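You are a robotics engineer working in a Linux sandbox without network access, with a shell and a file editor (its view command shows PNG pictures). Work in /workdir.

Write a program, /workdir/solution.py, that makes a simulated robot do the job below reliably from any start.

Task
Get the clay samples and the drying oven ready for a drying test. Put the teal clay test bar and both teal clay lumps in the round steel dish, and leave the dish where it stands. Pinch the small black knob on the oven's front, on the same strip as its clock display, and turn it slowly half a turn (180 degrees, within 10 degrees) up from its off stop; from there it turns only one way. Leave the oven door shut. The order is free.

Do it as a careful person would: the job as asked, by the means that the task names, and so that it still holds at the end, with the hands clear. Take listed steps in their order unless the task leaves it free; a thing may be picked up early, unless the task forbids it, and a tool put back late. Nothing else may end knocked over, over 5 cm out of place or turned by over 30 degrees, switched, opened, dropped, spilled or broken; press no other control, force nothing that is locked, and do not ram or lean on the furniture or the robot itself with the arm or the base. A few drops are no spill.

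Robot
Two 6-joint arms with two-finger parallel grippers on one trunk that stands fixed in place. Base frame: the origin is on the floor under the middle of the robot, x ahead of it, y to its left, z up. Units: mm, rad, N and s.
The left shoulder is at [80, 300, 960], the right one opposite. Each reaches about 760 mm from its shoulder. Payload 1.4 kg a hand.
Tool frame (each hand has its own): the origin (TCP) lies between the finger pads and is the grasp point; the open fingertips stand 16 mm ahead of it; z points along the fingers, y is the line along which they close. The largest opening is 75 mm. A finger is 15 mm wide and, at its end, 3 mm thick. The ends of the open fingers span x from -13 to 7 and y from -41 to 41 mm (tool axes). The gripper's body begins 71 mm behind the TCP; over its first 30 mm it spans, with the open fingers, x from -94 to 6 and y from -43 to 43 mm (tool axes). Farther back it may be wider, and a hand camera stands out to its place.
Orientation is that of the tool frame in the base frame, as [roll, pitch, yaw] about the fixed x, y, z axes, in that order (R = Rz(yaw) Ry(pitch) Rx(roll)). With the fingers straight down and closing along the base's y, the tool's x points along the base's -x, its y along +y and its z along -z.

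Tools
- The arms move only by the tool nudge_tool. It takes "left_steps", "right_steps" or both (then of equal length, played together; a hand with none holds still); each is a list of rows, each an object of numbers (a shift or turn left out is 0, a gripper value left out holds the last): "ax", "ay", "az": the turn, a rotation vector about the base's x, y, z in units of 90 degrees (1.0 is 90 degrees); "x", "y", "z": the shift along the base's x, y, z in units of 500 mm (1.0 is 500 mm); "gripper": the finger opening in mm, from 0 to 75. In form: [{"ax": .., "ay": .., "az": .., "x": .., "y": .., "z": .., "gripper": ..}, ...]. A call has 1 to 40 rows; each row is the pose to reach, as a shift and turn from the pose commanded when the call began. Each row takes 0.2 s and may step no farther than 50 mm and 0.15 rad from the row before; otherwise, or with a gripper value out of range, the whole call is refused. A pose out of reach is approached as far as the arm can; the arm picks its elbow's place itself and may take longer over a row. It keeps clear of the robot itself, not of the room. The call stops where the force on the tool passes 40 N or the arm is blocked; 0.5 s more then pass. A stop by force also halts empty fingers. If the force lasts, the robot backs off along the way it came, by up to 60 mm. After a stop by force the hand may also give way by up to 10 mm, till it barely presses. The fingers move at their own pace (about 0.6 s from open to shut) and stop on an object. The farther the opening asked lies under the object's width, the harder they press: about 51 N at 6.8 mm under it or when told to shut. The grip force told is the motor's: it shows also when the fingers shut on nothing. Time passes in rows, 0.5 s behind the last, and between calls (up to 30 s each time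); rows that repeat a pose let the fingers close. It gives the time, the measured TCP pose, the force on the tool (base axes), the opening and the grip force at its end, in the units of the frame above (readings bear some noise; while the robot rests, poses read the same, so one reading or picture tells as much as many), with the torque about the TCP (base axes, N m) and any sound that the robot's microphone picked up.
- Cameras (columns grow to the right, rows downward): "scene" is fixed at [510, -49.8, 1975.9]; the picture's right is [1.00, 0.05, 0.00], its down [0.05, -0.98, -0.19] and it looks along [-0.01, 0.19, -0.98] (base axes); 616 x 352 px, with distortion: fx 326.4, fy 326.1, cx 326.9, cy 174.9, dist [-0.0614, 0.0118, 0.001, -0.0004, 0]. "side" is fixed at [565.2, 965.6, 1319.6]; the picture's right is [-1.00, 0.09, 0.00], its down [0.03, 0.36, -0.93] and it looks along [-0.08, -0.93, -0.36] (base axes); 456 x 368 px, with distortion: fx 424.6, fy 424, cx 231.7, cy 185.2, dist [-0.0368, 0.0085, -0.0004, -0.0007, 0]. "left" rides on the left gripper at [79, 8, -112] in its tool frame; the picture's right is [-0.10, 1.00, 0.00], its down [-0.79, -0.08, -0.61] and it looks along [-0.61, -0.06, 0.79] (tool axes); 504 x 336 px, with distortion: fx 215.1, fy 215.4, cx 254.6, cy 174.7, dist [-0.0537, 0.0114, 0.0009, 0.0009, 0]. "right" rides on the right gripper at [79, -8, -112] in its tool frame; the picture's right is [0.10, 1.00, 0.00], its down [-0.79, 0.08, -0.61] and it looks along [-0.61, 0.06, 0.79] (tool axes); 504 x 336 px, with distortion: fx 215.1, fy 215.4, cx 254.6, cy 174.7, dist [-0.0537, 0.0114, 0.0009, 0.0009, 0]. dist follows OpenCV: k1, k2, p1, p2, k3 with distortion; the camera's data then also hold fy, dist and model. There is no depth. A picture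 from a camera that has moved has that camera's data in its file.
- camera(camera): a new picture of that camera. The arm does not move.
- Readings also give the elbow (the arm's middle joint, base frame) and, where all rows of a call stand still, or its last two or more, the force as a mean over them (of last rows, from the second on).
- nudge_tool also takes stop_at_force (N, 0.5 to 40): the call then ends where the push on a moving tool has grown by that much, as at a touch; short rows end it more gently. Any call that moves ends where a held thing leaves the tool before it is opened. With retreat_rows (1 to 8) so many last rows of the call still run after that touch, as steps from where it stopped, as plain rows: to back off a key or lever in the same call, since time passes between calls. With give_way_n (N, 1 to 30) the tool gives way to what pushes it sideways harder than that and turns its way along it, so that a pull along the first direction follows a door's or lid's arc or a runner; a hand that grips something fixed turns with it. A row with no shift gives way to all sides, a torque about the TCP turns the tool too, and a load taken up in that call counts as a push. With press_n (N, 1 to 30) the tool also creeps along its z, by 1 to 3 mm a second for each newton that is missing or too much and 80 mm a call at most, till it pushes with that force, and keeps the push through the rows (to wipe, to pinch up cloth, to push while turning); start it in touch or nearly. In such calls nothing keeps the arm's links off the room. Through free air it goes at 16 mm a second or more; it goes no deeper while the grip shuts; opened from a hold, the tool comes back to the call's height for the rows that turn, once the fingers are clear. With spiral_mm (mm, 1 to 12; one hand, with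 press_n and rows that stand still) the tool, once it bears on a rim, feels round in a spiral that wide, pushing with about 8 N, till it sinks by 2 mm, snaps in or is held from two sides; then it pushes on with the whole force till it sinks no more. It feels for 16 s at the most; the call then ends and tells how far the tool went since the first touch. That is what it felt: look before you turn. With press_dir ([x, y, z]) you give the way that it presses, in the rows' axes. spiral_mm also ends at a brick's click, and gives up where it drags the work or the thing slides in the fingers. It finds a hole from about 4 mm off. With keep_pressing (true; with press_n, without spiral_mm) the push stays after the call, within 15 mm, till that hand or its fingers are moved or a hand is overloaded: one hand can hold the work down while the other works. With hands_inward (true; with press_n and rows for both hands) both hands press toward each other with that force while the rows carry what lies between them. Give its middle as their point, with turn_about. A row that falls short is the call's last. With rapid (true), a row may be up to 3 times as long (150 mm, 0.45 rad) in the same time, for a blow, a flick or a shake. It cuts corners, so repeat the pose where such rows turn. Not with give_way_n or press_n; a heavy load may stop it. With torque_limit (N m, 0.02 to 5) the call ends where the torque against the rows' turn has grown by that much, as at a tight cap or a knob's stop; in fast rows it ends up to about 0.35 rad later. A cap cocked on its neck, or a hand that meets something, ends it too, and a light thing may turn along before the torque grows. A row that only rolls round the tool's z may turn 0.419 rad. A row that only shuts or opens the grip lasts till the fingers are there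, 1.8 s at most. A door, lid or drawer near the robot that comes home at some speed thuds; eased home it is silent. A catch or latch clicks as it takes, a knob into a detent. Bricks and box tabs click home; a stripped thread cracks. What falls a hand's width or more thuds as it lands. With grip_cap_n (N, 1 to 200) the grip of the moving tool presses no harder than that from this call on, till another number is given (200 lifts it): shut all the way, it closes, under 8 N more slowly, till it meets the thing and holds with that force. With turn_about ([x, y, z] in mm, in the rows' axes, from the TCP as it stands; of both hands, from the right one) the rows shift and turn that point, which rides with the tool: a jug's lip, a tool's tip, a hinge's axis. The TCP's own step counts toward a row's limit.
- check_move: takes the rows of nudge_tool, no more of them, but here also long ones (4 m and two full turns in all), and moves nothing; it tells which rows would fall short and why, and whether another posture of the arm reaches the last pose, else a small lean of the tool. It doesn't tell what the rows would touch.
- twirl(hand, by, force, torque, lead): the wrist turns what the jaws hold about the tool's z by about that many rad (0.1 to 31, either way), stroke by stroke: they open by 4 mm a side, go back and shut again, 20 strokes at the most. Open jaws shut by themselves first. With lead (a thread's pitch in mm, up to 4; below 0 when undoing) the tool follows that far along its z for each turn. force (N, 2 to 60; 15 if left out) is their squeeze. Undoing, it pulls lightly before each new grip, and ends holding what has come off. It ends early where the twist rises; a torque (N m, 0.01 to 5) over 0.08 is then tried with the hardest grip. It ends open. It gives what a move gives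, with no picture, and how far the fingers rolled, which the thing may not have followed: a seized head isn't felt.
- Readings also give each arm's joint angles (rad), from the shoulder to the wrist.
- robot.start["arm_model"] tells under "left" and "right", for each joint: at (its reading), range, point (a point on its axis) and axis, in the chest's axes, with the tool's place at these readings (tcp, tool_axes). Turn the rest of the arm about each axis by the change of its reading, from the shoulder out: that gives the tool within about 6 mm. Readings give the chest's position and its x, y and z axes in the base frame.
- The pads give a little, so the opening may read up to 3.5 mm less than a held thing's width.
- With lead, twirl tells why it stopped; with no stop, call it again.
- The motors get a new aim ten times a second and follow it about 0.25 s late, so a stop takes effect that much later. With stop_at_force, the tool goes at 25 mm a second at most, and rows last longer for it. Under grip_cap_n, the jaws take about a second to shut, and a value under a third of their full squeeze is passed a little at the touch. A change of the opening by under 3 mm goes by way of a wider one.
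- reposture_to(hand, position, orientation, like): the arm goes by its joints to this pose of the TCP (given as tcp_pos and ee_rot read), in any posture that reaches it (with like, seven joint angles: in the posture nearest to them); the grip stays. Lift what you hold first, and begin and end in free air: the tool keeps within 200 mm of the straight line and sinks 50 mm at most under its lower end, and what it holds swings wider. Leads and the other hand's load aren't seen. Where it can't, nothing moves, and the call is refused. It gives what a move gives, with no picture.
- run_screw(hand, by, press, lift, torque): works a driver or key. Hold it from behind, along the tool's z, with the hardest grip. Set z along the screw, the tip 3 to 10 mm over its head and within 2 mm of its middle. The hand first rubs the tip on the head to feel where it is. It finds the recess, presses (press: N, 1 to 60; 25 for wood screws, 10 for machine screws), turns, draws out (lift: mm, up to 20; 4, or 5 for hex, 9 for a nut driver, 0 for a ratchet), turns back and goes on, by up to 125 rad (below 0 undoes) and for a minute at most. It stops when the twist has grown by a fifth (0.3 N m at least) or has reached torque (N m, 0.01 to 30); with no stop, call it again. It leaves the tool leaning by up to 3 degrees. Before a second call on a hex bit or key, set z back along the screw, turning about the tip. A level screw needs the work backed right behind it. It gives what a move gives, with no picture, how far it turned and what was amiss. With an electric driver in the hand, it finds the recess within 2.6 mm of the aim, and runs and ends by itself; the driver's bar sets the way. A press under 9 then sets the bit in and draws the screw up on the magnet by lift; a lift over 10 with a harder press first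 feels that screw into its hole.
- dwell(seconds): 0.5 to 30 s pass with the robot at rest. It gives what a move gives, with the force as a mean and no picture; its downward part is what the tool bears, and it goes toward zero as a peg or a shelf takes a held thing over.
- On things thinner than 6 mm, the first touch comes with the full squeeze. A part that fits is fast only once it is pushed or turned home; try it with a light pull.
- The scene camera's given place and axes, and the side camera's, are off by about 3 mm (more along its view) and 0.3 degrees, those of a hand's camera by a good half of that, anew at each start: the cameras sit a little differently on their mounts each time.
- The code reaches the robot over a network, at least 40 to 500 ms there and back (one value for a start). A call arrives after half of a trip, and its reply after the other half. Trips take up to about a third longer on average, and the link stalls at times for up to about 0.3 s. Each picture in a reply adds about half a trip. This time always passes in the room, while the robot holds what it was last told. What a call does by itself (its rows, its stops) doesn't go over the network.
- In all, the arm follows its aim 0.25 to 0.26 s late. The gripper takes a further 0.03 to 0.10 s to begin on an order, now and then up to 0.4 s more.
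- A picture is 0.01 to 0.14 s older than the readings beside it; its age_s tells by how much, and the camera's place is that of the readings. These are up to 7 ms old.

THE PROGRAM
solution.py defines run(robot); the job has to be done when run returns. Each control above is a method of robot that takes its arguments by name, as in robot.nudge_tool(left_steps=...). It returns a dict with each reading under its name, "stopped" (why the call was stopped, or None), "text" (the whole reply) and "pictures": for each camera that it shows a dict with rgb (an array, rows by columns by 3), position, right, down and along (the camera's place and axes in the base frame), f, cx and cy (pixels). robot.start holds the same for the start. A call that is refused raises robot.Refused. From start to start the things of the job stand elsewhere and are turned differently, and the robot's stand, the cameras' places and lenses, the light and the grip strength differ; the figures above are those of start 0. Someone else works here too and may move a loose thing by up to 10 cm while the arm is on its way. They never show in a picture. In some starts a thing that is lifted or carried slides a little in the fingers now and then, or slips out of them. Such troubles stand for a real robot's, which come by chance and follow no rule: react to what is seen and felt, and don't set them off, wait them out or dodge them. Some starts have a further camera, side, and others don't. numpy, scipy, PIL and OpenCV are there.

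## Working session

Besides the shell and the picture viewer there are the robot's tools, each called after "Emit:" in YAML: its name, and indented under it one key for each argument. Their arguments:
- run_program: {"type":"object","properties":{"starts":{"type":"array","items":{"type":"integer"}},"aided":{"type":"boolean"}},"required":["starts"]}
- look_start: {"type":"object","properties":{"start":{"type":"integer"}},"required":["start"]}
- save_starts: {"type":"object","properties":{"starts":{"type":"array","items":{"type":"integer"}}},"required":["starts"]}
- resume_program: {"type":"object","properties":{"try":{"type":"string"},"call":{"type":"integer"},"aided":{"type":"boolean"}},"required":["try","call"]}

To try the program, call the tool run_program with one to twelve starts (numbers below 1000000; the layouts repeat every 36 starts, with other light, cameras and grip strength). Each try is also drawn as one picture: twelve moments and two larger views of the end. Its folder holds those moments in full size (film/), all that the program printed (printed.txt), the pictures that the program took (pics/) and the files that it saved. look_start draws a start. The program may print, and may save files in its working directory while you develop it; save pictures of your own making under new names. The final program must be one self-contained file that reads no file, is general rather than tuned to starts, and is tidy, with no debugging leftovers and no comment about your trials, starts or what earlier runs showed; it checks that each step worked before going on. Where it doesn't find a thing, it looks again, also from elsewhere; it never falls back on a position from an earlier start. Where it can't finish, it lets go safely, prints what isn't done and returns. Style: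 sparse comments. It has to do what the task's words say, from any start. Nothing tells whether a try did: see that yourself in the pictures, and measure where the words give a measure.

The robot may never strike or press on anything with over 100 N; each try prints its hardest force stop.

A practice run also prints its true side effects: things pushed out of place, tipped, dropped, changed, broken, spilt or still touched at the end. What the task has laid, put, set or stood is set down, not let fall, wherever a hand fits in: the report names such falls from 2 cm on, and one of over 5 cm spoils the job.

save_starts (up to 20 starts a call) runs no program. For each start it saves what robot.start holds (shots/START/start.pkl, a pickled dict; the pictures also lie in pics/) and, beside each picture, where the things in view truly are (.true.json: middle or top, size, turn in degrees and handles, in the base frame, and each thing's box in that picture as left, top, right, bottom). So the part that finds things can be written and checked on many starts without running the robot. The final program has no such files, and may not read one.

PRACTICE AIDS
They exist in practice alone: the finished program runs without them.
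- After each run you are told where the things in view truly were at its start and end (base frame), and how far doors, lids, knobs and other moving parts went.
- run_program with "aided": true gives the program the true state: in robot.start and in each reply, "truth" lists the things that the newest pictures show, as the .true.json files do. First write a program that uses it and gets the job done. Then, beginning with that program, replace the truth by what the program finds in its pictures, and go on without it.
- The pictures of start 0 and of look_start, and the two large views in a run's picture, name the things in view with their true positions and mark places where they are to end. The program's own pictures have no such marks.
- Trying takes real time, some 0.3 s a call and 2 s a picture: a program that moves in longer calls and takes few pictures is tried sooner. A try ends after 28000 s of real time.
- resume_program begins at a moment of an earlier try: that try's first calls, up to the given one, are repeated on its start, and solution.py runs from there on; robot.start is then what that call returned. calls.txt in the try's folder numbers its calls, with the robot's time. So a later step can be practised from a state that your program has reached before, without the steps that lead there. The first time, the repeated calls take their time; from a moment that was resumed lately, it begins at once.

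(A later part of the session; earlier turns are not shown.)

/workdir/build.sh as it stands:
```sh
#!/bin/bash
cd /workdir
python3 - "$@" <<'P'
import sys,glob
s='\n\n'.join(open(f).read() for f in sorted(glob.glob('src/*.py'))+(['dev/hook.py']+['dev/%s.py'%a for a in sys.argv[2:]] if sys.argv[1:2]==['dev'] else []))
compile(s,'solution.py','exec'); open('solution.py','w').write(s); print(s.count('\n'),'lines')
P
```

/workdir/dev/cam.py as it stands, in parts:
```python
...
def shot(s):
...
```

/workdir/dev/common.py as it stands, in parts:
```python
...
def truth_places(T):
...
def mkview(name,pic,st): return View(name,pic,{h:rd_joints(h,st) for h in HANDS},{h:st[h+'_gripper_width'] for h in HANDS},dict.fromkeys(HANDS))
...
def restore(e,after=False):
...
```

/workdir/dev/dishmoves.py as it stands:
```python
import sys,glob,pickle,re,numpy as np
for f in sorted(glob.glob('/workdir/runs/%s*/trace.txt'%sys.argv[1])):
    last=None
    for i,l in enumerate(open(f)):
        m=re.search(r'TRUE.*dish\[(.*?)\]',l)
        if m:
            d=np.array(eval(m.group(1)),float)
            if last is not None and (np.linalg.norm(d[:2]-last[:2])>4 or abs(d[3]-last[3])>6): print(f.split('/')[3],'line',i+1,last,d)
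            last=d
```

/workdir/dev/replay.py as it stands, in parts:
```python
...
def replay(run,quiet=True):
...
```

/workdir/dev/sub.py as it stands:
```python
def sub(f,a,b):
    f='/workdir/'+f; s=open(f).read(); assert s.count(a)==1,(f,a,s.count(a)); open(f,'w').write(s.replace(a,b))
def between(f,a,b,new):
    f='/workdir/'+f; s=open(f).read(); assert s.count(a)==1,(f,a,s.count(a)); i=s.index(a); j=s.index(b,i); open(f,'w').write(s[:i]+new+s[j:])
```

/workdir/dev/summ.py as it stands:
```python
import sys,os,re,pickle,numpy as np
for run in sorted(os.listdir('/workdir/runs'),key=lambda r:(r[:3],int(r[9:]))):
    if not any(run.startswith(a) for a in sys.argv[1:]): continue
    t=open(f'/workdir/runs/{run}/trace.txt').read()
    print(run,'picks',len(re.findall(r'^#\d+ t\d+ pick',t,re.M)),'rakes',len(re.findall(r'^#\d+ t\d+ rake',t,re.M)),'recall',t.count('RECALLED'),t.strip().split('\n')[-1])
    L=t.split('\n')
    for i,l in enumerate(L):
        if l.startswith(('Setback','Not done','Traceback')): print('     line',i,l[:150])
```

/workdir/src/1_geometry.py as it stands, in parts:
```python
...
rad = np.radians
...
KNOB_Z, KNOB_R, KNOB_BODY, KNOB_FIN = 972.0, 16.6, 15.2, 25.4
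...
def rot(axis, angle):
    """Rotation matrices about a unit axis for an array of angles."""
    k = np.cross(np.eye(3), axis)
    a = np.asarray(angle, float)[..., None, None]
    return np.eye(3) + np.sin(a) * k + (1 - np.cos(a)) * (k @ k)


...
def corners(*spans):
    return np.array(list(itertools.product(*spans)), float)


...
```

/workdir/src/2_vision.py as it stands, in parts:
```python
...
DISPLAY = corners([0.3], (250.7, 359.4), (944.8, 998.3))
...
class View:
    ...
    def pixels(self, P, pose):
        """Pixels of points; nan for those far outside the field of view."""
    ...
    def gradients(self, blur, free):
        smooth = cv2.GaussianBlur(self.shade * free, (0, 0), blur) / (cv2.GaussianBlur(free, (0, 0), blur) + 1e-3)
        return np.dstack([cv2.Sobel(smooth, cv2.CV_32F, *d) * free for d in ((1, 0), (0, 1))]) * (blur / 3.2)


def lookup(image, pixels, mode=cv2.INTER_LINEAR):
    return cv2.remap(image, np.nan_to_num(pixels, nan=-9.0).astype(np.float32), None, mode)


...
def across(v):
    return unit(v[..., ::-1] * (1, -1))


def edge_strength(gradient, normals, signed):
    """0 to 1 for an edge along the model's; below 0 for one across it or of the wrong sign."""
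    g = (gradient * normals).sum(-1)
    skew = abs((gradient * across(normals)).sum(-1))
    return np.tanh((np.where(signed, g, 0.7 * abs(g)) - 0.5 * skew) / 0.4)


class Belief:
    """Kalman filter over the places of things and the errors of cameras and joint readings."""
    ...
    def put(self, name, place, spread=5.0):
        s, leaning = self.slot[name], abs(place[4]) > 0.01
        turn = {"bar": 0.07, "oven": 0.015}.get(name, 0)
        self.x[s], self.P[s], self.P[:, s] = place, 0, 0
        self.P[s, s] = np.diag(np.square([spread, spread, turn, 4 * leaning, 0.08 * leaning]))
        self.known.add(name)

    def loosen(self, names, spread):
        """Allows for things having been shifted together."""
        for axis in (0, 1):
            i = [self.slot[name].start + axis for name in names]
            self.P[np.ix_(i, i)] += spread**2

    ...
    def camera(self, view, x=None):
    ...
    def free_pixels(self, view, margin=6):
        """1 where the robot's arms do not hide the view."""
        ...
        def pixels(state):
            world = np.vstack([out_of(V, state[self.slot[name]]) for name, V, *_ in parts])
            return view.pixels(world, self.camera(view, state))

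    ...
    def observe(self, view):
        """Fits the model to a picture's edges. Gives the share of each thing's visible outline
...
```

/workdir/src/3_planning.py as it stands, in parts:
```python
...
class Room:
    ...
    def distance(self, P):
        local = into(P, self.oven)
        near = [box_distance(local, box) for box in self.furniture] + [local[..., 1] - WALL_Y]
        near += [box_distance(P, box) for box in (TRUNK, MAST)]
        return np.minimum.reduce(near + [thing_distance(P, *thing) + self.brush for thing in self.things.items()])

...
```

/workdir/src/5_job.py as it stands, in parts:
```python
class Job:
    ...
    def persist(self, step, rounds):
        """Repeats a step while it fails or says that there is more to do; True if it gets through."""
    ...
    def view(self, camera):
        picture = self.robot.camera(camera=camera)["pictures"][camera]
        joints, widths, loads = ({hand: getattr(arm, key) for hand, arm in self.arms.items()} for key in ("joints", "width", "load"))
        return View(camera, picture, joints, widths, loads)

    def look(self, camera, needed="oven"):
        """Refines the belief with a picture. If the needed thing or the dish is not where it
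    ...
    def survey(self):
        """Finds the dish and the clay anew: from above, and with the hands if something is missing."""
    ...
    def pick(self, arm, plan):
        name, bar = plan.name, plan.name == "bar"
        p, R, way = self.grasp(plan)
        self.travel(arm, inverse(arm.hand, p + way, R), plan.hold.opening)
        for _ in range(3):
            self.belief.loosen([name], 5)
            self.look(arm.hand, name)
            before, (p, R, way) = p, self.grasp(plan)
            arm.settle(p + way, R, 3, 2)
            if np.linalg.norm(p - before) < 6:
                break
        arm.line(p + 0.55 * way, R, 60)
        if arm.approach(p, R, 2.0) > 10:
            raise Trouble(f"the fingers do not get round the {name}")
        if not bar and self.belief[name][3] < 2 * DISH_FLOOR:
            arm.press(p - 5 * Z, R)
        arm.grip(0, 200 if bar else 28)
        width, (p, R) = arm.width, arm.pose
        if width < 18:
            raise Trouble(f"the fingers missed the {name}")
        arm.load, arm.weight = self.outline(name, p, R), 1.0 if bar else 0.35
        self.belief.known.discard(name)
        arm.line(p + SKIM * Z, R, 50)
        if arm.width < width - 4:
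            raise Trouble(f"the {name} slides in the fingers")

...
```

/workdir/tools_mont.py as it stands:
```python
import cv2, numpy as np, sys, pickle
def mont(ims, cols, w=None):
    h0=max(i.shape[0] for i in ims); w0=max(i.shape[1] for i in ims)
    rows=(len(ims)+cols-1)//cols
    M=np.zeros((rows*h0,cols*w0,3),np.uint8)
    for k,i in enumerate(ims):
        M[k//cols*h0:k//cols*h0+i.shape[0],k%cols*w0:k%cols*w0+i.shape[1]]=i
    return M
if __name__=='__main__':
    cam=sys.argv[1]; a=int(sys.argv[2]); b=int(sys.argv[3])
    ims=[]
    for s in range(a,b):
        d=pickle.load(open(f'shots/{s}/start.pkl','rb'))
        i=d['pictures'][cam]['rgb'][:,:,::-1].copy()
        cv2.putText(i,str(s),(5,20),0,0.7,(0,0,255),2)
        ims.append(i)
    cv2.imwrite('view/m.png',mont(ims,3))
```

Emit:
run_program:
  starts: [1,12,22,33]
  aided: true

```text
start 1: the program ran to its end; ended at 314 s after 202 calls; force stops 0; side effects: none; picture: runs/034_start1/film.png
truly, at the start (base frame, mm): clay test bar middle [646.0, 100.0, 912.0], turned -179.0 degrees; steel parts dish middle [584.0, -72.0, 921.0], turned 19.0 degrees; clay lump middle [641.0, 193.0, 909.0], turned 32.0 degrees; clay lump middle [565.0, 203.0, 910.0], turned 156.0 degrees; drying oven heat dial middle [704.0, -190.0, 972.0], turned to 0.0 degrees (shut 0.0, open 270.0); bench scale tare button middle [776.0, 470.0, 964.0], slid to -0.0 (shut 0.0, open 2.0)
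truly, at the end (base frame, mm): clay test bar middle [588.0, -52.0, 926.0], turned 168.0 degrees; steel parts dish middle [583.0, -72.0, 921.0], turned 20.0 degrees; clay lump middle [608.0, -102.0, 923.0], turned -1.0 degrees; clay lump middle [559.0, -98.0, 924.0], turned -174.0 degrees; drying oven heat dial middle [704.0, -190.0, 972.0], turned to 0.0 degrees (shut 0.0, open 270.0); bench scale tare button middle [776.0, 470.0, 964.0], slid to -0.0 (shut 0.0, open 2.0)
truly, parts that move: drying oven heat dial turns from 0 (shut) to 270 (open) degrees: 0 at the start, 0 to 0 on the way, 0 at the end; bench scale tare button slides from 0 (shut) to 2 (open) mm: -0 at the start, -0 to -0 on the way, -0 at the end; drying oven door turns from 0 (shut) to 110 (open) degrees: 0 at the start, 0 to 0 on the way, 0 at the end

start 12: the program ran to its end; ended at 325 s after 194 calls; force stops 0; side effects: none; picture: runs/034_start12/film.png
truly, at the start (base frame, mm): clay test bar middle [600.0, -23.0, 912.0], turned 53.0 degrees; steel parts dish middle [566.0, -260.0, 921.0], turned 169.0 degrees; clay lump middle [605.0, 99.0, 909.0], turned 46.0 degrees; clay lump middle [592.0, 243.0, 910.0], turned -75.0 degrees; drying oven heat dial middle [704.0, -240.0, 972.0], turned to 0.0 degrees (shut 0.0, open 270.0); bench scale tare button middle [776.0, 420.0, 964.0], slid to -0.0 (shut 0.0, open 2.0)
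truly, at the end (base frame, mm): clay test bar middle [562.0, -269.0, 926.0], turned 28.0 degrees; steel parts dish middle [566.0, -260.0, 921.0], turned 169.0 degrees; clay lump middle [556.0, -238.0, 929.0], turned -100.0 degrees; clay lump middle [577.0, -298.0, 924.0], turned 155.0 degrees; drying oven heat dial middle [704.0, -240.0, 972.0], turned to 0.0 degrees (shut 0.0, open 270.0); bench scale tare button middle [776.0, 420.0, 964.0], slid to -0.0 (shut 0.0, open 2.0); drying oven door middle [721.0, -83.0, 1255.0], turned to 0.0 degrees (shut 0.0, open 110.0)
truly, parts that move: drying oven heat dial turns from 0 (shut) to 270 (open) degrees: 0 at the start, 0 to 0 on the way, 0 at the end; bench scale tare button slides from 0 (shut) to 2 (open) mm: -0 at the start, -0 to -0 on the way, -0 at the end; drying oven door turns from 0 (shut) to 110 (open) degrees: 0 at the start, 0 to 0 on the way, 0 at the end

start 22: the program ran to its end; ended at 338 s after 216 calls; force stops 0; side effects: none; picture: runs/034_start22/film.png
truly, at the start (base frame, mm): clay test bar middle [598.0, 68.0, 912.0], turned -136.0 degrees; steel parts dish middle [668.0, -108.0, 921.0], turned 101.0 degrees; clay lump middle [677.0, 228.0, 909.0], turned -13.0 degrees; clay lump middle [619.0, 308.0, 910.0], turned 38.0 degrees; drying oven heat dial middle [754.0, -290.0, 972.0], turned to 0.0 degrees (shut 0.0, open 270.0); bench scale tare button middle [826.0, 370.0, 964.0], slid to -0.0 (shut 0.0, open 2.0)
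truly, at the end (base frame, mm): clay test bar middle [669.0, -125.0, 926.0], turned -147.0 degrees; steel parts dish middle [662.0, -110.0, 921.0], turned 92.0 degrees; clay lump middle [624.0, -93.0, 923.0], turned -26.0 degrees; clay lump middle [653.0, -67.0, 924.0], turned -2.0 degrees; drying oven heat dial middle [754.0, -290.0, 972.0], turned to 0.0 degrees (shut 0.0, open 270.0)
truly, parts that move: drying oven heat dial turns from 0 (shut) to 270 (open) degrees: 0 at the start, 0 to 0 on the way, 0 at the end; bench scale tare button slides from 0 (shut) to 2 (open) mm: -0 at the start, -0 to -0 on the way, -0 at the end; drying oven door turns from 0 (shut) to 110 (open) degrees: 0 at the start, 0 to 0 on the way, 0 at the end

start 33: the program ran to its end; ended at 413 s after 230 calls; force stops 0; side effects: none; picture: runs/034_start33/film.png
truly, at the start (base frame, mm): clay test bar middle [589.0, -70.0, 912.0], turned 20.0 degrees; steel parts dish middle [596.0, -317.0, 921.0], turned 74.0 degrees; clay lump middle [612.0, 162.0, 909.0], turned 45.0 degrees; clay lump middle [671.0, 84.0, 910.0], turned -62.0 degrees; drying oven heat dial middle [704.0, -240.0, 972.0], turned to 0.0 degrees (shut 0.0, open 270.0)
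truly, at the end (base frame, mm): clay test bar middle [585.0, -301.0, 926.0], turned 31.0 degrees; steel parts dish middle [596.0, -318.0, 921.0], turned 76.0 degrees; clay lump middle [624.0, -344.0, 923.0], turned 5.0 degrees; clay lump middle [587.0, -358.0, 924.0], turned -44.0 degrees; drying oven heat dial middle [704.0, -240.0, 972.0], turned to 0.0 degrees (shut 0.0, open 270.0); drying oven door middle [721.0, -83.0, 1255.0], turned to 0.0 degrees (shut 0.0, open 110.0)
truly, parts that move: drying oven heat dial turns from 0 (shut) to 270 (open) degrees: 0 at the start, 0 to 0 on the way, 0 at the end; drying oven door turns from 0 (shut) to 110 (open) degrees: 0 at the start, 0 to 0 on the way, 0 at the end; bench scale tare button slides from 0 (shut) to 2 (open) mm: -0 at the start, -0 to -0 on the way, -0 at the end
```

```bash
cd /workdir; python3 dev/summ.py 034; python3 dev/dishmoves.py 034
```

```text
034_start1 picks 8 rakes 0 recall 0 END calls 202 clock 312 cpu 40
     line 19 Setback? SHIFT bar [-8.2 12.5]
     line 40 Setback? SHIFT dish [ -5.2 -14.1]
     line 77 Setback? SHIFT first lump [-25.  -0.]
     line 114 Setback: the first lump slides in the fingers.
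     line 143 Setback? SHIFT dish [-10.9  38.5]
     line 156 Setback: the dish is not seen where it was.
     line 224 Setback? SHIFT second lump [ -8.5 -59.4]
     line 231 Setback: the second lump is not seen where it was.
     line 295 Setback? SHIFT second lump [ 38.9 -81.2]
     line 302 Setback: the second lump is not seen where it was.
034_start12 picks 9 rakes 0 recall 0 END calls 194 clock 324 cpu 50
     line 19 Setback? SHIFT bar [-14.7 -58.2]
     line 26 Setback: the bar is not seen where it was.
     line 54 Setback? SHIFT dish [ 8.2 39.2]
     line 85 Setback? SHIFT first lump [80.5 40.2]
     line 95 Setback? SHIFT second lump [-14.3  -4.6]
     line 139 Setback? SHIFT second lump [23.6  8.3]
     line 163 Setback? SHIFT dish [21.7 33.6]
     line 176 Setback: the dish is not seen where it was.
     line 236 Setback? SHIFT first lump [-28.2  85.5]
     line 243 Setback: the first lump is not seen where it was.
     line 293 Setback? SHIFT first lump [-32.4  50.5]
     line 300 Setback: the first lump is not seen where it was.
     line 344 Setback: the right hand has lost its load.
034_start22 picks 9 rakes 0 recall 0 END calls 216 clock 336 cpu 44
     line 19 Setback? SHIFT bar [ 4.7 24.5]
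     line 42 Setback? SHIFT dish [-18.1  17.2]
     line 55 Setback: the dish is not seen where it was.
     line 81 Setback? SHIFT dish [ -9.6 -23.1]
     line 94 Setback: the dish is not seen where it was.
     line 163 Setback? SHIFT first lump [-51.5 -30.7]
     line 170 Setback: the first lump is not seen where it was.
     line 218 Setback? SHIFT second lump [13.1  7.3]
     line 271 Setback? SHIFT first lump [ 25.1 -31.2]
     line 278 Setback: the first lump is not seen where it was.
     line 333 Setback? SHIFT first lump [ 3.7 14.5]
034_start33 picks 9 rakes 0 recall 0 END calls 230 clock 412 cpu 48
     line 19 Setback? SHIFT bar [24.3  5.8]
     line 38 Setback? SHIFT dish [16.5 18.8]
     line 96 Setback? SHIFT first lump [ -3.5 -14.6]
     line 142 Setback? SHIFT first lump [18.5 16.9]
     line 162 Setback: the fingers missed the first lump.
     line 189 Setback? SHIFT dish [ 6.5 59.7]
     line 202 Setback: the dish is not seen where it was.
     line 227 Setback: the right arm was stopped (stopped in row 4 (right hand): the held thing left the tool; the commanded pose is now the measured one).
     line 291 Setback? SHIFT second lump [-5.2 24.4]
     line 298 Setback: the second lump is not seen where it was.
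     line 349 Setback? SHIFT second lump [ -1.2 -25. ]
```

```bash
cd /workdir && sed -n '77,114p' runs/034_start1/trace.txt | grep -v "^      #" | cut -c1-230; echo; sed -n '142,162p;189,228p' runs/034_start33/trace.txt | cut -c1-200
```

```text
      TRUE bar[588.0, -56.0, 926.0, 166.0, 0] dish[584.0, -72.0, 921.0, 19.0, 0] lump0[641.0, 193.0, 909.0, 32.0, 22] lump1[565.0, 203.0, 910.0, 156.0, 26]
Setback? SHIFT first lump [-25.  -0.]
#44 t75 pick(left T(7.0 first lump left t51 l0 s-2 o70 h-15 None))
   #46 observe(view:left) -> {bar:0.86 dish:0.79 firs:0.76 oven:0.91 seco:0.94} off [ 0.4  0.9 -0.7  2.4  0.5 -1.4] tcp [-3.8  3.9 -9.2]
   #49 observe(view:left) -> {bar:0.88 dish:0.74 firs:0.93 oven:0.91 seco:1.00} off [ 0.1  0.9 -0.7  2.4  0.4 -1.3] tcp [-3.9  2.1 -9. ]
   #51 observe(view:left) -> {bar:0.88 dish:0.78 firs:0.97 oven:0.93 seco:0.89} off [ 0.1  1.  -0.7  2.4  0.4 -1.3] tcp [-3.9  2.  -9.2]
   #57 approach([558.3 205.8 917.5] arr 2.00) -> 1.64 err [-0.5  0.7 -1.3] sag [ 0.1 -0.3  0.1  0.1  0.   0.1]
         held lump [ -0.7   3.5 -17.7] tilt 49 z 913.0
#61 t99 let_go(left)
         held lump [  0.2   3.9 -17. ] tilt 49 z 912.0
         held lump [  1.1   3.5 -16.5] tilt 49 z 912.0
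         held lump [  0.9   3.4 -15.3] tilt 50 z 912.0
         held lump [  0.7   3.7 -14. ] tilt 50 z 912.0
         held lump [  1.2   3.8 -13.5] tilt 50 z 912.0
         held lump [  1.3   3.2 -13.7] tilt 50 z 912.0
   #67 approach([560.8 207.5 913.7] arr 3) -> 14.63 err [ 7.1 -0.3 12.1] sag [ 0.1 -0.3  0.1 -0.1  0.   0.1]

      TRUE bar[587.0, -311.0, 926.0, 19.0, 0] dish[596.0, -317.0, 921.0, 74.0, 0] lump0[574.0, 56.0, 909.0, 46.0, 22] lump1[671.0, 84.0, 910.0, -62.0, 26]
Setback? SHIFT first lump [18.5 16.9]
#77 t136 pick(right T(7.7 first lump right t55 l0 s-2 o70 h15 None))
      #78 t145 r rows 17 tcp [550.4  61.6 984.1] F [-3.8 -4.2  0. ] w 69.4 0.0  
   #79 observe(view:right) -> {firs:0.56 oven:0.96 seco:0.94} off [-0.4  2.9 -4.   4.2 -1.1 -0.7] tcp [  4.7  -6.2 -12.4]
      #80 t147 r rows 2 tcp [547.9  61.2 982. ] F [5.7 5.4 0.4] w 69.4 0.1  
      #81 t148 r rows 2 tcp [545.6  59.4 986.1] F [9.3 8.9 1.7] w 69.4 0.0  
   #82 observe(view:right) -> {firs:0.59 oven:0.94 seco:0.94} off [-0.4  3.  -4.   4.4 -1.1 -0.6] tcp [  4.4  -6.  -13.1]
      #83 t150 r rows 2 tcp [542.4  57.4 985.3] F [-1.5 -2.3 -1.2] w 69.4 0.1  
      #84 t152 r rows 5 tcp [559.3  60.2 960.9] F [-6.4 -4.6 -0.4] w 69.4 0.0  
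      #85 t153 r rows 2 tcp [565.   61.4 952.7] F [-8.  -6.  -1.5] w 69.4 0.0  
      #86 t154 r rows 2 tcp [570.8  62.4 946.7] F [-9.1 -7.2 -2.2] w 69.4 0.0  
      #87 t155 r rows 2 tcp [575.6  65.5 940. ] F [-5.8 -3.6 -0.6] w 69.4 0.1  
      #88 t157 r rows 2 tcp [579.3  65.8 930.7] F [-5.3 -3.9  0. ] w 69.4 0.1  
   #88 approach([584.   60.3 916.9] arr 2.00) -> 1.16 err [-0.9  0.3  0.3] sag [-0.1  0.1 -0.4  0.1  0.1  0. ]
      #89 t158 r rows 2 tcp [581.   66.8 927.7] F [-6.3 -5.4 -0.6] w 69.4 0.1  
      #90 t159 r rows 2 tcp [580.5  67.2 926.2] F [-1.7 -0.7  1.8] w 69.4 0.0  
      #91 t164 r rows 4 tcp [582.8  67.8 925.5] F [1.4 0.9 1.2] w 0.0 21.9  
#91 t164 let_go(right)
      #92 t165 r rows 4 tcp [582.6  67.9 925.5] F [ 0.4 -0.8  1.9] w 9.8 0.0  
      #93 t168 r rows 9 tcp [543.3  56.4 984.3] F [4.2 3.9 0.4] w 10.1 0.0  
      TRUE bar[587.0, -311.0, 926.0, 19.0, 0] dish[596.0, -317.0, 921.0, 74.0, 0] lump0[557.0, 45.0, 920.0, 11.0, 29] lump1[671.0, 84.0, 910.0, -62.0, 26]
Setback? SHIFT dish [ 6.5 59.7]
#109 t196 set_down(right T(6.9 first lump right t45 l0 s-2 o58 h30 None))
   #110 observe(view:scene) -> {bar:0.31 dish:0.25 oven:0.93 seco:1.00} 
      #111 t198 r rows 2 tcp [552.   46.5 940.8] F [-1.8 -0.3 -1.4] w 33.1 25.3  
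         held lump [ 1.2  2.9 -8.9] tilt 29 z 920.0
#111 t198 let_go(right)
      #112 t199 r rows 3 tcp [551.1  46.3 934.7] F [-6.4 -5.4 -1.2] w 33.1 25.2  
         held lump [ 0.6  2.6 -7.8] tilt 29 z 915.0
      #113 t200 r rows 2 tcp [551.4  47.1 930.9] F [0.1 0.4 1.1] w 33.1 25.0  
         held lump [ 0.9  2.2 -7.5] tilt 29 z 911.0
   #113 approach([555.5  40.9 916.3] arr 3) -> 2.36 err [-0.1  0.8  2.2] sag [-0.  -0.1 -0.3 -0.   0.1 -0.1]
      #114 t202 r rows 4 tcp [551.7  46.4 930.5] F [-3.  -1.4  1. ] w 43.3 0.2  
      #115 t205 r rows 8 tcp [525.7  30.8 984.6] F [5.  3.  1.1] w 43.3 0.1  
Setback: the dish is not seen where it was.
#115 t205 survey()
      #116 t208 r rows 15 tcp [ 389.4 -293.3 1060.8] F [2.1 0.7 0.6] w 43.3 0.0  
   #118 find_dish( view:scene) -> [0.65 [ 602.8 -321.1    0.     0.     0. ]] 
   #118 observe(view:scene) -> {bar:0.96 dish:0.84 oven:1.00} 
   #118 find_clay( view:scene) -> {firs:[559.8  44.9   0.    0.    0. ] seco:[679.7  87.3   0.    0.    0. ]} 
   #118 observe(view:scene) -> {bar:0.96 dish:0.84 firs:1.00 oven:1.00 seco:0.93} 
   #118 survey() -> None {bar:[ 594.7 -312.6   18.7   13.     0. ] dish:[ 603.3 -320.9    0.     0.     0. ] firs:[560.9  45.5   0.2   0.    0. ] oven:[ 721.7 -242.     0.2    0.     0. ] seco:[679.4 
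      TRUE bar[587.0, -311.0, 926.0, 19.0, 0] dish[596.0, -317.0, 921.0, 74.0, 0] lump0[554.0, 45.0, 909.0, 10.0, 22] lump1[671.0, 84.0, 910.0, -62.0, 26]
#118 t210 pick(right T(6.7 first lump right t55 l9 s-2 o70 h30 None))
      #119 t216 r rows 14 tcp [516.5  19.6 988. ] F [-4.9 -3.  -1.4] w 70.2 0.1  
   #120 observe(view:right) -> {firs:1.00 oven:0.95 seco:0.94} off [-0.4  2.8 -3.8  4.3 -1.1 -0.5] tcp [  6.5  -4.7 -12.2]
      #121 t218 r rows 3 tcp [515.1  24.2 993.2] F [ 5.4  1.9 -0.6] w 70.2 0.1  
      #122 t220 r rows 5 tcp [527.9  32.8 966.6] F [-3.7 -2.8  0.2] w 70.2 0.0  
      #123 t221 r rows 2 tcp [531.7  35.9 958.6] F [-4.1 -3.5 -1.4] w 70.2 0.1  
      #124 t222 r rows 2 tcp [536.1  38.5 953.2] F [-3.6 -1.8  0.6] w 70.2 0.1  
      #125 t224 r rows 2 tcp [541.2  41.6 945.5] F [-4.3 -2.8 -0.4] w 70.2 0.1  
      #126 t225 r rows 2 tcp [543.6  45.2 936.8] F [-4.4 -4.   0.8] w 70.2 0.1  
   #126 approach([551.4  40.4 922.7] arr 2.00) -> 1.80 err [-1.7 -0.  -0. ] sag [-0.1 -0.  -0.2  0.1  0.   0. ]
      #127 t226 r rows 2 tcp [546.5  44.3 932.7] F [-4.9 -3.4  0.5] w 70.2 0.0  
      #128 t227 r rows 2 tcp [545.3  46.8 933.9] F [-1.2 -0.9 -2.3] w 70.2 0.1  
      #129 t230 r rows 4 tcp [550.7  48.3 943.1] F [-0.3 -1.1  0.7] w 8.2 0.1 stopped in row 4 (right hand): the held thing left the tool; the commanded pose is now the measured one 
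#129 t230 let_go(right)
      #130 t232 r rows 4 tcp [550.5  48.4 943.1] F [1.8 0.7 0.8] w 18.3 0.0  
      #131 t234 r rows 7 tcp [525.8  30.  986.1] F [7.  5.3 1.7] w 18.3 0.1  
Setback: the right arm was stopped (stopped in row 4 (right hand): the held thing left the tool; the commanded pose is now the measured one).
```

```bash
cd /workdir && python3 - <<'E'
import sys; sys.path.insert(0,'dev')
from sub import *
sub('src/5_job.py','''            self.belief.loosen([name], 5)
            self.look(arm.hand, name)''','''            self.belief.loosen([name], 7)
            self.look(arm.hand, name)''')
E
cat > dev/extra.py <<'E'
_fo = find_oven
def find_oven(belief, view):
    r = _fo(belief, view); print('Setback? find_oven', view.name, [(round(s), p[:3] * (1, 1, 57.3)) for s, p in r[:3]])
    return [(0, r[0][1] + (0, 150, 0, 0, 0))] if view.name == 'scene' else r
def rr(robot):
    j = Job(robot); print('Setback? found', j.persist(j.find_workplace, 2), j.belief['oven'])
    j.survey()
real_run = rr
E
./build.sh dev extra
```

```text
1708 lines
```

Emit:
run_program:
  starts: [2,16,27,31]
  aided: true

```text
start 2: the program ran to its end; ended at 52 s after 27 calls; force stops 1, the hardest at 40 N; side effects: none; picture: runs/035_start2/film.png
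truly, at the start (base frame, mm): clay test bar middle [448.0, 515.0, 912.0], turned -22.0 degrees; steel parts dish middle [586.0, 268.0, 921.0], turned -29.0 degrees; clay lump middle [253.0, 601.0, 909.0], turned -22.0 degrees; clay lump middle [321.0, 626.0, 910.0], turned 31.0 degrees; drying oven heat dial middle [667.0, 328.0, 972.0], turned to 0.0 degrees (shut 0.0, open 270.0); bench scale tare button middle [252.0, 846.0, 964.0], slid to -0.0 (shut 0.0, open 2.0)
truly, at the end (base frame, mm): clay test bar middle [448.0, 515.0, 912.0], turned -22.0 degrees; steel parts dish middle [586.0, 268.0, 921.0], turned -29.0 degrees; clay lump middle [253.0, 601.0, 909.0], turned -22.0 degrees; clay lump middle [321.0, 626.0, 910.0], turned 31.0 degrees; drying oven heat dial middle [667.0, 328.0, 972.0], turned to 0.0 degrees (shut 0.0, open 270.0); bench scale tare button middle [252.0, 846.0, 964.0], slid to -0.0 (shut 0.0, open 2.0); bench scale middle [311.0, 990.0, 1110.0], turned -45.0 degrees
truly, parts that move: drying oven heat dial turns from 0 (shut) to 270 (open) degrees: 0 at the start, 0 to 0 on the way, 0 at the end; bench scale tare button slides from 0 (shut) to 2 (open) mm: -0 at the start, -0 to -0 on the way, -0 at the end; drying oven door turns from 0 (shut) to 110 (open) degrees: 0 at the start, 0 to 0 on the way, 0 at the end
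ne 1086, in send
    raise Trouble(f"the {self.hand} arm was stopped ({reply['stopped']})")
<run_path>.Trouble: the left arm was stopped (stopped in row 13 (left hand): the force on the tool passed its limit at 40 N (the readings are from after the stop); the commanded pose is now the measured one)

start 16: the program ran to its end; ended at 41 s after 27 calls; force stops 0; side effects: none; picture: runs/035_start16/film.png
truly, at the start (base frame, mm): clay test bar middle [527.0, -204.0, 912.0], turned 168.0 degrees; steel parts dish middle [639.0, -382.0, 921.0], turned 74.0 degrees; clay lump middle [681.0, -18.0, 909.0], turned 153.0 degrees; clay lump middle [598.0, 0.0, 910.0], turned -17.0 degrees; drying oven heat dial middle [704.0, -340.0, 972.0], turned to 0.0 degrees (shut 0.0, open 270.0); bench scale tare button middle [776.0, 320.0, 964.0], slid to -0.0 (shut 0.0, open 2.0)
truly, at the end (base frame, mm): clay test bar middle [527.0, -204.0, 912.0], turned 168.0 degrees; steel parts dish middle [639.0, -382.0, 921.0], turned 74.0 degrees; clay lump middle [681.0, -18.0, 909.0], turned 153.0 degrees; clay lump middle [598.0, 0.0, 910.0], turned -17.0 degrees; drying oven heat dial middle [704.0, -340.0, 972.0], turned to 0.0 degrees (shut 0.0, open 270.0); bench scale tare button middle [776.0, 320.0, 964.0], slid to -0.0 (shut 0.0, open 2.0); drying oven door middle [721.0, -183.0, 1255.0], turned to 0.0 degrees (shut 0.0, open 110.0)
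truly, parts that move: drying oven heat dial turns from 0 (shut) to 270 (open) degrees: 0 at the start, 0 to 0 on the way, 0 at the end; bench scale tare button slides from 0 (shut) to 2 (open) mm: -0 at the start, -0 to -0 on the way, -0 at the end; drying oven door turns from 0 (shut) to 110 (open) degrees: 0 at the start, 0 to 0 on the way, 0 at the end
arms[hand])
    ~~~~~~~~~~~~~~^^^^^^^^^^^^^^^^^
  File "solution.py", line 1644, in g
    r = f(*a, **k)
  File "solution.py", line 1256, in calibrate
    raise Trouble(f"the {arm.hand} hand's camera does not make out the oven")
<run_path>.Trouble: the right hand's camera does not make out the oven

start 27: the program ran to its end; ended at 46 s after 29 calls; force stops 0; side effects: none; picture: runs/035_start27/film.png
truly, at the start (base frame, mm): clay test bar middle [634.0, -34.0, 912.0], turned -108.0 degrees; steel parts dish middle [601.0, -274.0, 921.0], turned -119.0 degrees; clay lump middle [557.0, 45.0, 909.0], turned 166.0 degrees; clay lump middle [579.0, 203.0, 910.0], turned 65.0 degrees; drying oven heat dial middle [704.0, -340.0, 972.0], turned to 0.0 degrees (shut 0.0, open 270.0); bench scale tare button middle [776.0, 320.0, 964.0], slid to -0.0 (shut 0.0, open 2.0)
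truly, at the end (base frame, mm): clay test bar middle [634.0, -34.0, 912.0], turned -108.0 degrees; steel parts dish middle [601.0, -274.0, 921.0], turned -119.0 degrees; clay lump middle [557.0, 45.0, 909.0], turned 166.0 degrees; clay lump middle [579.0, 203.0, 910.0], turned 65.0 degrees; drying oven heat dial middle [704.0, -340.0, 972.0], turned to 0.0 degrees (shut 0.0, open 270.0); drying oven door middle [721.0, -183.0, 1255.0], turned to 0.0 degrees (shut 0.0, open 110.0); bench scale tare button middle [776.0, 320.0, 964.0], slid to -0.0 (shut 0.0, open 2.0)
truly, parts that move: drying oven heat dial turns from 0 (shut) to 270 (open) degrees: 0 at the start, 0 to 0 on the way, 0 at the end; bench scale tare button slides from 0 (shut) to 2 (open) mm: -0 at the start, -0 to -0 on the way, -0 at the end; drying oven door turns from 0 (shut) to 110 (open) degrees: 0 at the start, 0 to 0 on the way, 0 at the end
arms[hand])
    ~~~~~~~~~~~~~~^^^^^^^^^^^^^^^^^
  File "solution.py", line 1644, in g
    r = f(*a, **k)
  File "solution.py", line 1256, in calibrate
    raise Trouble(f"the {arm.hand} hand's camera does not make out the oven")
<run_path>.Trouble: the right hand's camera does not make out the oven

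start 31: the program ran to its end; ended at 48 s after 27 calls; force stops 0; side effects: none; picture: runs/035_start31/film.png
truly, at the start (base frame, mm): clay test bar middle [595.0, -72.0, 912.0], turned 157.0 degrees; steel parts dish middle [553.0, -238.0, 921.0], turned -93.0 degrees; clay lump middle [624.0, 17.0, 909.0], turned -65.0 degrees; clay lump middle [513.0, 184.0, 910.0], turned 154.0 degrees; drying oven heat dial middle [704.0, -290.0, 972.0], turned to 0.0 degrees (shut 0.0, open 270.0); bench scale tare button middle [776.0, 370.0, 964.0], slid to -0.0 (shut 0.0, open 2.0)
truly, at the end (base frame, mm): clay test bar middle [595.0, -72.0, 912.0], turned 157.0 degrees; steel parts dish middle [553.0, -238.0, 921.0], turned -93.0 degrees; clay lump middle [624.0, 17.0, 909.0], turned -65.0 degrees; clay lump middle [513.0, 184.0, 910.0], turned 154.0 degrees; drying oven heat dial middle [704.0, -290.0, 972.0], turned to 0.0 degrees (shut 0.0, open 270.0); bench scale tare button middle [776.0, 370.0, 964.0], slid to -0.0 (shut 0.0, open 2.0); drying oven door middle [721.0, -133.0, 1255.0], turned to 0.0 degrees (shut 0.0, open 110.0)
truly, parts that move: drying oven heat dial turns from 0 (shut) to 270 (open) degrees: 0 at the start, 0 to 0 on the way, 0 at the end; bench scale tare button slides from 0 (shut) to 2 (open) mm: -0 at the start, -0 to -0 on the way, -0 at the end; drying oven door turns from 0 (shut) to 110 (open) degrees: 0 at the start, 0 to 0 on the way, 0 at the end
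arms[hand])
    ~~~~~~~~~~~~~~^^^^^^^^^^^^^^^^^
  File "solution.py", line 1644, in g
    r = f(*a, **k)
  File "solution.py", line 1256, in calibrate
    raise Trouble(f"the {arm.hand} hand's camera does not make out the oven")
<run_path>.Trouble: the right hand's camera does not make out the oven
```

```bash
cd /workdir && python3 dev/summ.py 035; grep -h -A1 "survey() ->" runs/035*/trace.txt | cut -c1-260
```

```text
035_start2 picks 0 rakes 0 recall 0 END calls 27 clock 52 cpu 19
     line 0 Setback? find_oven scene [(110, array([678.1, 327.4,  45. ])), (78, array([687.1, 332.7,  48. ])), (60, array([667.6, 321.2,  42. ]))]
     line 4 Setback? find_oven scene [(111, array([678.1, 327.4,  45. ])), (77, array([687.1, 332.7,  48. ])), (61, array([667.6, 321.2,  42. ]))]
     line 8 Setback? find_oven left [(19, array([742.9, 651.9,  38.3])), (19, array([648.8, 754. ,  36.8])), (18, array([744.5, 625.8,  36.8]))]
     line 12 Setback? find_oven right [(37, array([ 727.7, -155.7,  -43.5])), (37, array([782.8, -97.6, -43.5])), (18, array([ 672.5, -197.3,  -45. ]))]
     line 16 Setback: the oven was not found.
     line 17 Setback? find_oven scene [(111, array([678.1, 327.4,  45. ])), (77, array([687.1, 332.7,  48. ])), (61, array([667.6, 321.2,  42. ]))]
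     line 21 Setback? find_oven scene [(111, array([678.1, 327.4,  45. ])), (77, array([687.1, 332.7,  48. ])), (60, array([667.6, 321.2,  42. ]))]
     line 25 Setback? find_oven left [(20, array([732.5, 641.9,  36.8])), (20, array([651.2, 750.8,  36.8])), (19, array([742.9, 651.9,  38.3]))]
     line 29 Setback? find_oven right [(37, array([799.3, -80.2, -43.5])), (37, array([ 777.3, -103.4,  -43.5])), (17, array([ 678.1, -191.6,  -45. ]))]
     line 33 Setback: the oven was not found.
     line 34 Setback? found False [799.3 -80.2  -0.8   0.    0. ]
     line 37 Traceback (most recent call last):
035_start16 picks 0 rakes 0 recall 0 END calls 27 clock 40 cpu 18
     line 0 Setback? find_oven scene [(87, array([ 715., -340.,    0.])), (68, array([ 720.9, -340. ,    2.3])), (39, array([ 715., -292.,    0.]))]
     line 4 Setback? find_oven scene [(92, array([ 715., -344.,    0.])), (59, array([ 725.9, -342.5,    3. ])), (54, array([ 710.2, -340.1,   -2.3]))]
     line 8 Setback? find_oven left [(31, array([1002.5, -199.2,   -6.8])), (29, array([ 993.6, -192.6,   -8.3])), (29, array([1001.7, -188.4,  -12. ]))]
     line 12 Setback? find_oven right [(30, array([1020.7, -234.9,    3. ])), (30, array([1019., -228.,    0.])), (28, array([1049.4, -235.6,    6. ]))]
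     line 16 Setback: the oven was not found.
     line 17 Setback? find_oven scene [(93, array([ 715., -344.,    0.])), (59, array([ 718.1, -346.9,    3. ])), (45, array([ 715., -376.,    0.]))]
     line 21 Setback? find_oven scene [(93, array([ 715., -344.,    0.])), (59, array([ 718.1, -346.9,    3. ])), (52, array([ 710.2, -340.1,   -2.3]))]
     line 25 Setback? find_oven left [(31, array([1002.5, -199.2,   -6.8])), (29, array([ 997.8, -187.6,  -12. ])), (29, array([ 994. , -195.4,   -7.5]))]
     line 29 Setback? find_oven right [(27, array([1014.1, -377.3,   -0.8])), (27, array([1060.4, -379.2,    6. ])), (27, array([1017.5, -233.4,    1.5]))]
     line 33 Setback: the oven was not found.
     line 34 Setback? found False [1014.1 -377.3   -0.     0.     0. ]
     line 42 Traceback (most recent call last):
035_start27 picks 0 rakes 0 recall 0 END calls 29 clock 46 cpu 19
     line 0 Setback? find_oven scene [(57, array([ 711., -340.,    0.])), (36, array([ 711., -256.,    0.])), (24, array([-236., -723.,  -90.]))]
     line 4 Setback? find_oven scene [(64, array([ 711., -340.,    0.])), (49, array([ 705.9, -348. ,   -2.3])), (43, array([ 711., -260.,    0.]))]
     line 8 Setback? find_oven left [(35, array([1198.1, -381.9,   17.3])), (34, array([1174.4, -305.5,   17.3])), (34, array([1213.1, -385.1,   19.5]))]
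     line 12 Setback? find_oven right [(29, array([ 942.6, -237.7,   -8.3])), (28, array([ 955.9, -252.5,   -5.3])), (28, array([ 866.7, -292.9,   -4.5]))]
     line 16 Setback: the oven was not found.
     line 17 Setback? find_oven scene [(64, array([ 711., -344.,    0.])), (48, array([ 705.7, -352. ,   -2.3])), (43, array([ 711., -260.,    0.]))]
     line 21 Setback? find_oven scene [(65, array([ 711., -344.,    0.])), (48, array([ 705.7, -352. ,   -2.3])), (43, array([ 711., -260.,    0.]))]
     line 25 Setback? find_oven left [(39, array([1166.9, -292.4,   18.8])), (39, array([1179.8, -330.3,   18.8])), (38, array([1193.2, -343.2,   21. ]))]
     line 29 Setback? find_oven right [(28, array([ 866.7, -292.9,   -4.5])), (28, array([ 955.5, -256.5,   -5.3])), (27, array([ 876.6, -255. ,   -1.5]))]
     line 33 Setback: the oven was not found.
     line 34 Setback? found False [ 866.7 -292.9   -0.1    0.     0. ]
     line 44 Traceback (most recent call last):
035_start31 picks 0 rakes 0 recall 0 END calls 27 clock 47 cpu 19
     line 0 Setback? find_oven scene [(66, array([ 715., -296.,    0.])), (41, array([ 715., -264.,    0.])), (39, array([ 727.2, -290.3,    3. ]))]
     line 4 Setback? find_oven scene [(68, array([ 715., -292.,    0.])), (45, array([ 715., -324.,    0.])), (40, array([ 727. , -286.3,    3. ]))]
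     line 8 Setback? find_oven left [(32, array([ 837.8, -447.6,  -42.8])), (30, array([ 848.4, -460. ,  -38.3])), (29, array([ 857.3, -471.3,  -37.5]))]
     line 12 Setback? find_oven right [(35, array([ 945.6, -314.8,    3.8])), (33, array([ 939.2, -315.7,    0.8])), (33, array([ 943.3, -278.9,    3.8]))]
     line 16 Setback: the oven was not found.
     line 17 Setback? find_oven scene [(67, array([ 715., -292.,    0.])), (43, array([ 715., -324.,    0.])), (39, array([ 727. , -286.3,    3. ]))]
     line 21 Setback? find_oven scene [(66, array([ 715., -288.,    0.])), (46, array([ 715., -320.,    0.])), (41, array([ 726.8, -282.4,    3. ]))]
     line 25 Setback? find_oven left [(31, array([ 848.4, -460. ,  -38.3])), (31, array([ 845.2, -458.4,  -39.8])), (31, array([ 839.4, -448.8,  -41.3]))]
     line 29 Setback? find_oven right [(36, array([ 949.9, -318.6,    3.8])), (34, array([ 959. , -317.5,    6.8])), (34, array([ 924.9, -330.7,  -15. ]))]
     line 33 Setback: the oven was not found.
     line 34 Setback? found False [ 949.9 -318.6    0.1    0.     0. ]
     line 42 Traceback (most recent call last):
```

```bash
cd /workdir/dev && python3 - <<'E'
from common import *
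ims=[]
for s in (2,16,27):
    O=replay('035_start%d'%s); row=[]
    for e in O[2:4]:
        b,v=restore(e); row.append(v.rgb[::-1,::-1,::-1].astype(np.uint8)); print(s,v.name,v.position,v.axes[:,2])
    ims.append(np.hstack(row))
cv2.imwrite('o.png',np.vstack(ims))
E
ls ../shots/*/pics/*side.png | wc -l; ls ../shots | wc -l
```

```text
2 left [ 156.4  473.8 1033.4] [0.55 0.8  0.22]
2 right [ 257.6 -308.  1035.1] [0.97 0.06 0.22]
16 left [ 258.8  309.5 1032.4] [ 0.97 -0.05  0.22]
16 right [ 258.5 -309.6 1034.4] [0.97 0.06 0.22]
27 left [ 259.1  306.7 1035.2] [ 0.97 -0.06  0.23]
27 right [ 260.  -306.8 1034.2] [0.97 0.07 0.23]
80
80
```

View /workdir/dev/o.png

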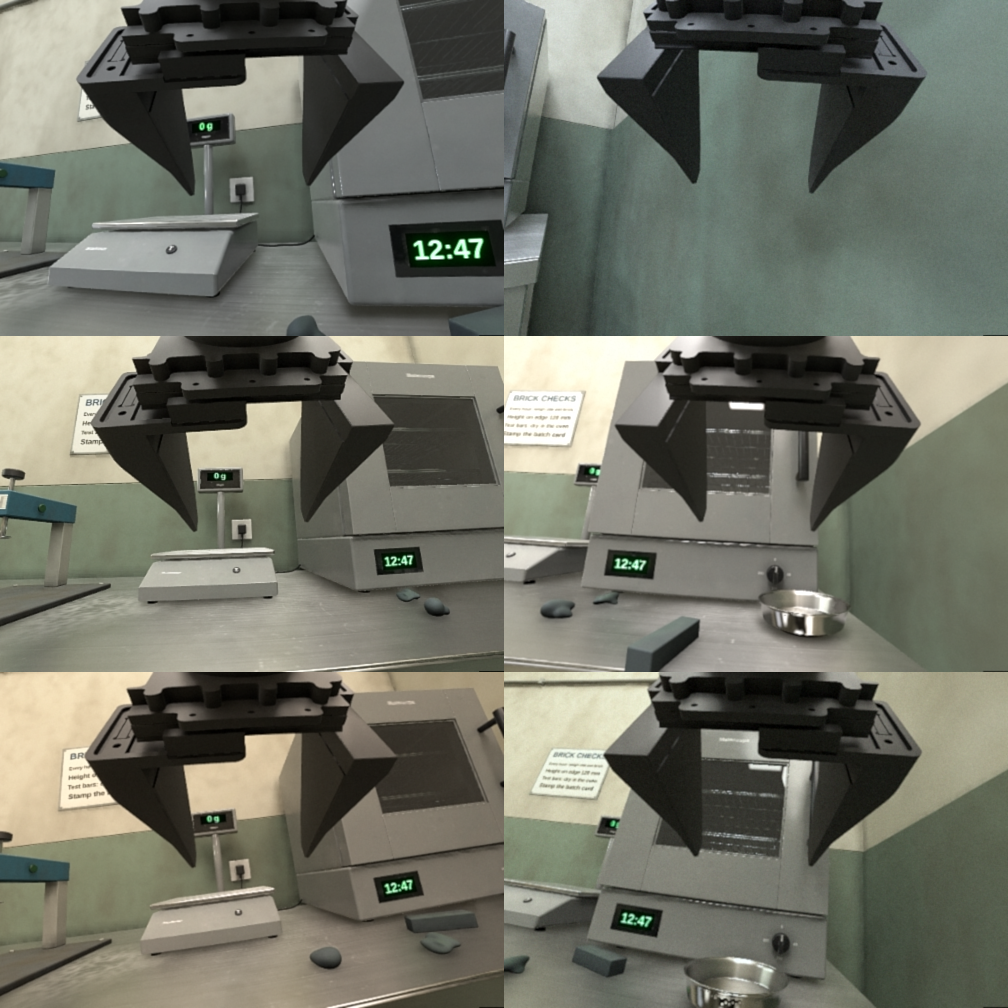

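```bash
cd /workdir/dev && cat > t_clock.py <<'E'
from common import *
import time
def find_clock(belief, view):
    """A rough place of the oven in a level view: its clock's green digits show the way, the display's edges the distance."""
    glow = cv2.GaussianBlur(np.maximum(view.rgb[..., 1] - view.rgb[..., 0] - 50, 0), (0, 0), 9)
    digits = np.array(cv2.minMaxLoc(glow)[3])
    pose, gradient = belief.camera(view), view.gradients(2.0, belief.free_pixels(view))
    spots = corners(np.arange(0, 900, 8), np.arange(-700, 900, 8), [KNOB_Z])
    spots = spots[(abs(view.pixels(spots, pose) - digits) < (5, 30)).all(1)]
    outline = DISPLAY[[0, 2, 3, 1]] - DISPLAY.mean(0)
    outline = np.linspace(outline, np.roll(outline, -1, 0), 10)[1:-1]
    options = [(0.0, np.zeros(5))]
    for yaw, roll, drop in itertools.product(rad(np.arange(-60, 61, 7.5)), rad([-4, 0, 4]), (-3, 0, 3)):
        u = view.pixels(spots[:, None, None] + outline @ (rot(Z, yaw) @ rot(X, roll)).T, pose)
        u[..., 1] += digits[1] + drop - u[..., 1].mean((1, 2), keepdims=True)
        found = lookup(gradient, u.reshape(len(u), -1, 2)).reshape(u.shape)
        score = edge_strength(found, across(u[:, -1:] - u[:, :1]), True).mean((1, 2))
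        options.append((score.max(), np.r_[(spots[np.argmax(score)] - rot(Z, yaw) @ DISPLAY.mean(0))[:2], yaw, 0, 0]))
    return max(options, key=lambda o: o[0])
for s in (2,16,27,31):
    O=replay('035_start%d'%s); W=truth_places(shot(s)[1])['oven']
    for e in O[2:4]:
        _,v=restore(e); b=Belief(); t=time.time()
        try: sc,p=find_clock(b,v)
        except Exception as x: print(s,v.name,'X',str(x)[:50]); continue
        out='%d %s %.2f err %s'%(s,v.name,sc,((p-W)[:3]*(1,1,57.3)).round())
        b.put('oven',p,15); i=b.slot['oven'].start
        J=np.r_[-np.cross(Z,rot(Z,p[2])@DISPLAY.mean(0))[:2],1]; b.P[i:i+3,i:i+3]+=np.outer(J,J)*0.12**2
        sh=b.observe(v); print(out,sh,((b['oven']-W)[:3]*(1,1,57.3)).round(),'%.1f'%(time.time()-t))
E
python3 t_clock.py; python3 - <<'E'
import sys; sys.path.insert(0,'/workdir/dev')
from common import *
r=[]
for s in range(0,36,2):
    d,T=shot(s); W=truth_places(T)['oven']; b=Belief(); v=mkview('side',d['pictures']['side'],d)
    sc,p=find_oven(b,v)[0]; r.append('%d:%.0f/%.0f'%(s,sc,np.linalg.norm((p-W)[:2])))
print(' '.join(r))
E
```

```text
2 left 0.76 err [207.  58.   8.] {np.str_('oven'): np.float64(0.573170731707317)} [207.  69.   8.] 0.4
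2 right 0.00 err [-675. -336.  -45.] {} [-675. -336.  -45.] 0.1
16 left 0.99 err [ 13. -22.  -8.] {np.str_('oven'): np.float64(0.9830508474576272)} [23. -1.  2.] 0.5
16 right X cannot reshape array of size 0 into shape (0,newax
27 left 0.99 err [ 21. -38.  -8.] {np.str_('oven'): np.float64(0.888)} [ 16. -13.   3.] 0.5
27 right 0.99 err [ 5. -1.  0.] {np.str_('oven'): np.float64(0.900709219858156)} [12. -1. -1.] 0.5
31 left 0.99 err [ 37. -24.  -8.] {} [ 37. -24.  -8.] 0.5
31 right 0.99 err [93. 24.  8.] {np.str_('oven'): np.float64(0.9333333333333333)} [14. -7. -1.] 0.5
0:27/373 2:24/595 4:33/490 6:28/325 8:31/450 10:28/578 12:31/37 14:40/0 16:30/283 18:56/4 20:28/308 22:34/20 24:29/241 26:58/3 28:28/513 30:51/16 32:28/566 34:47/2
```

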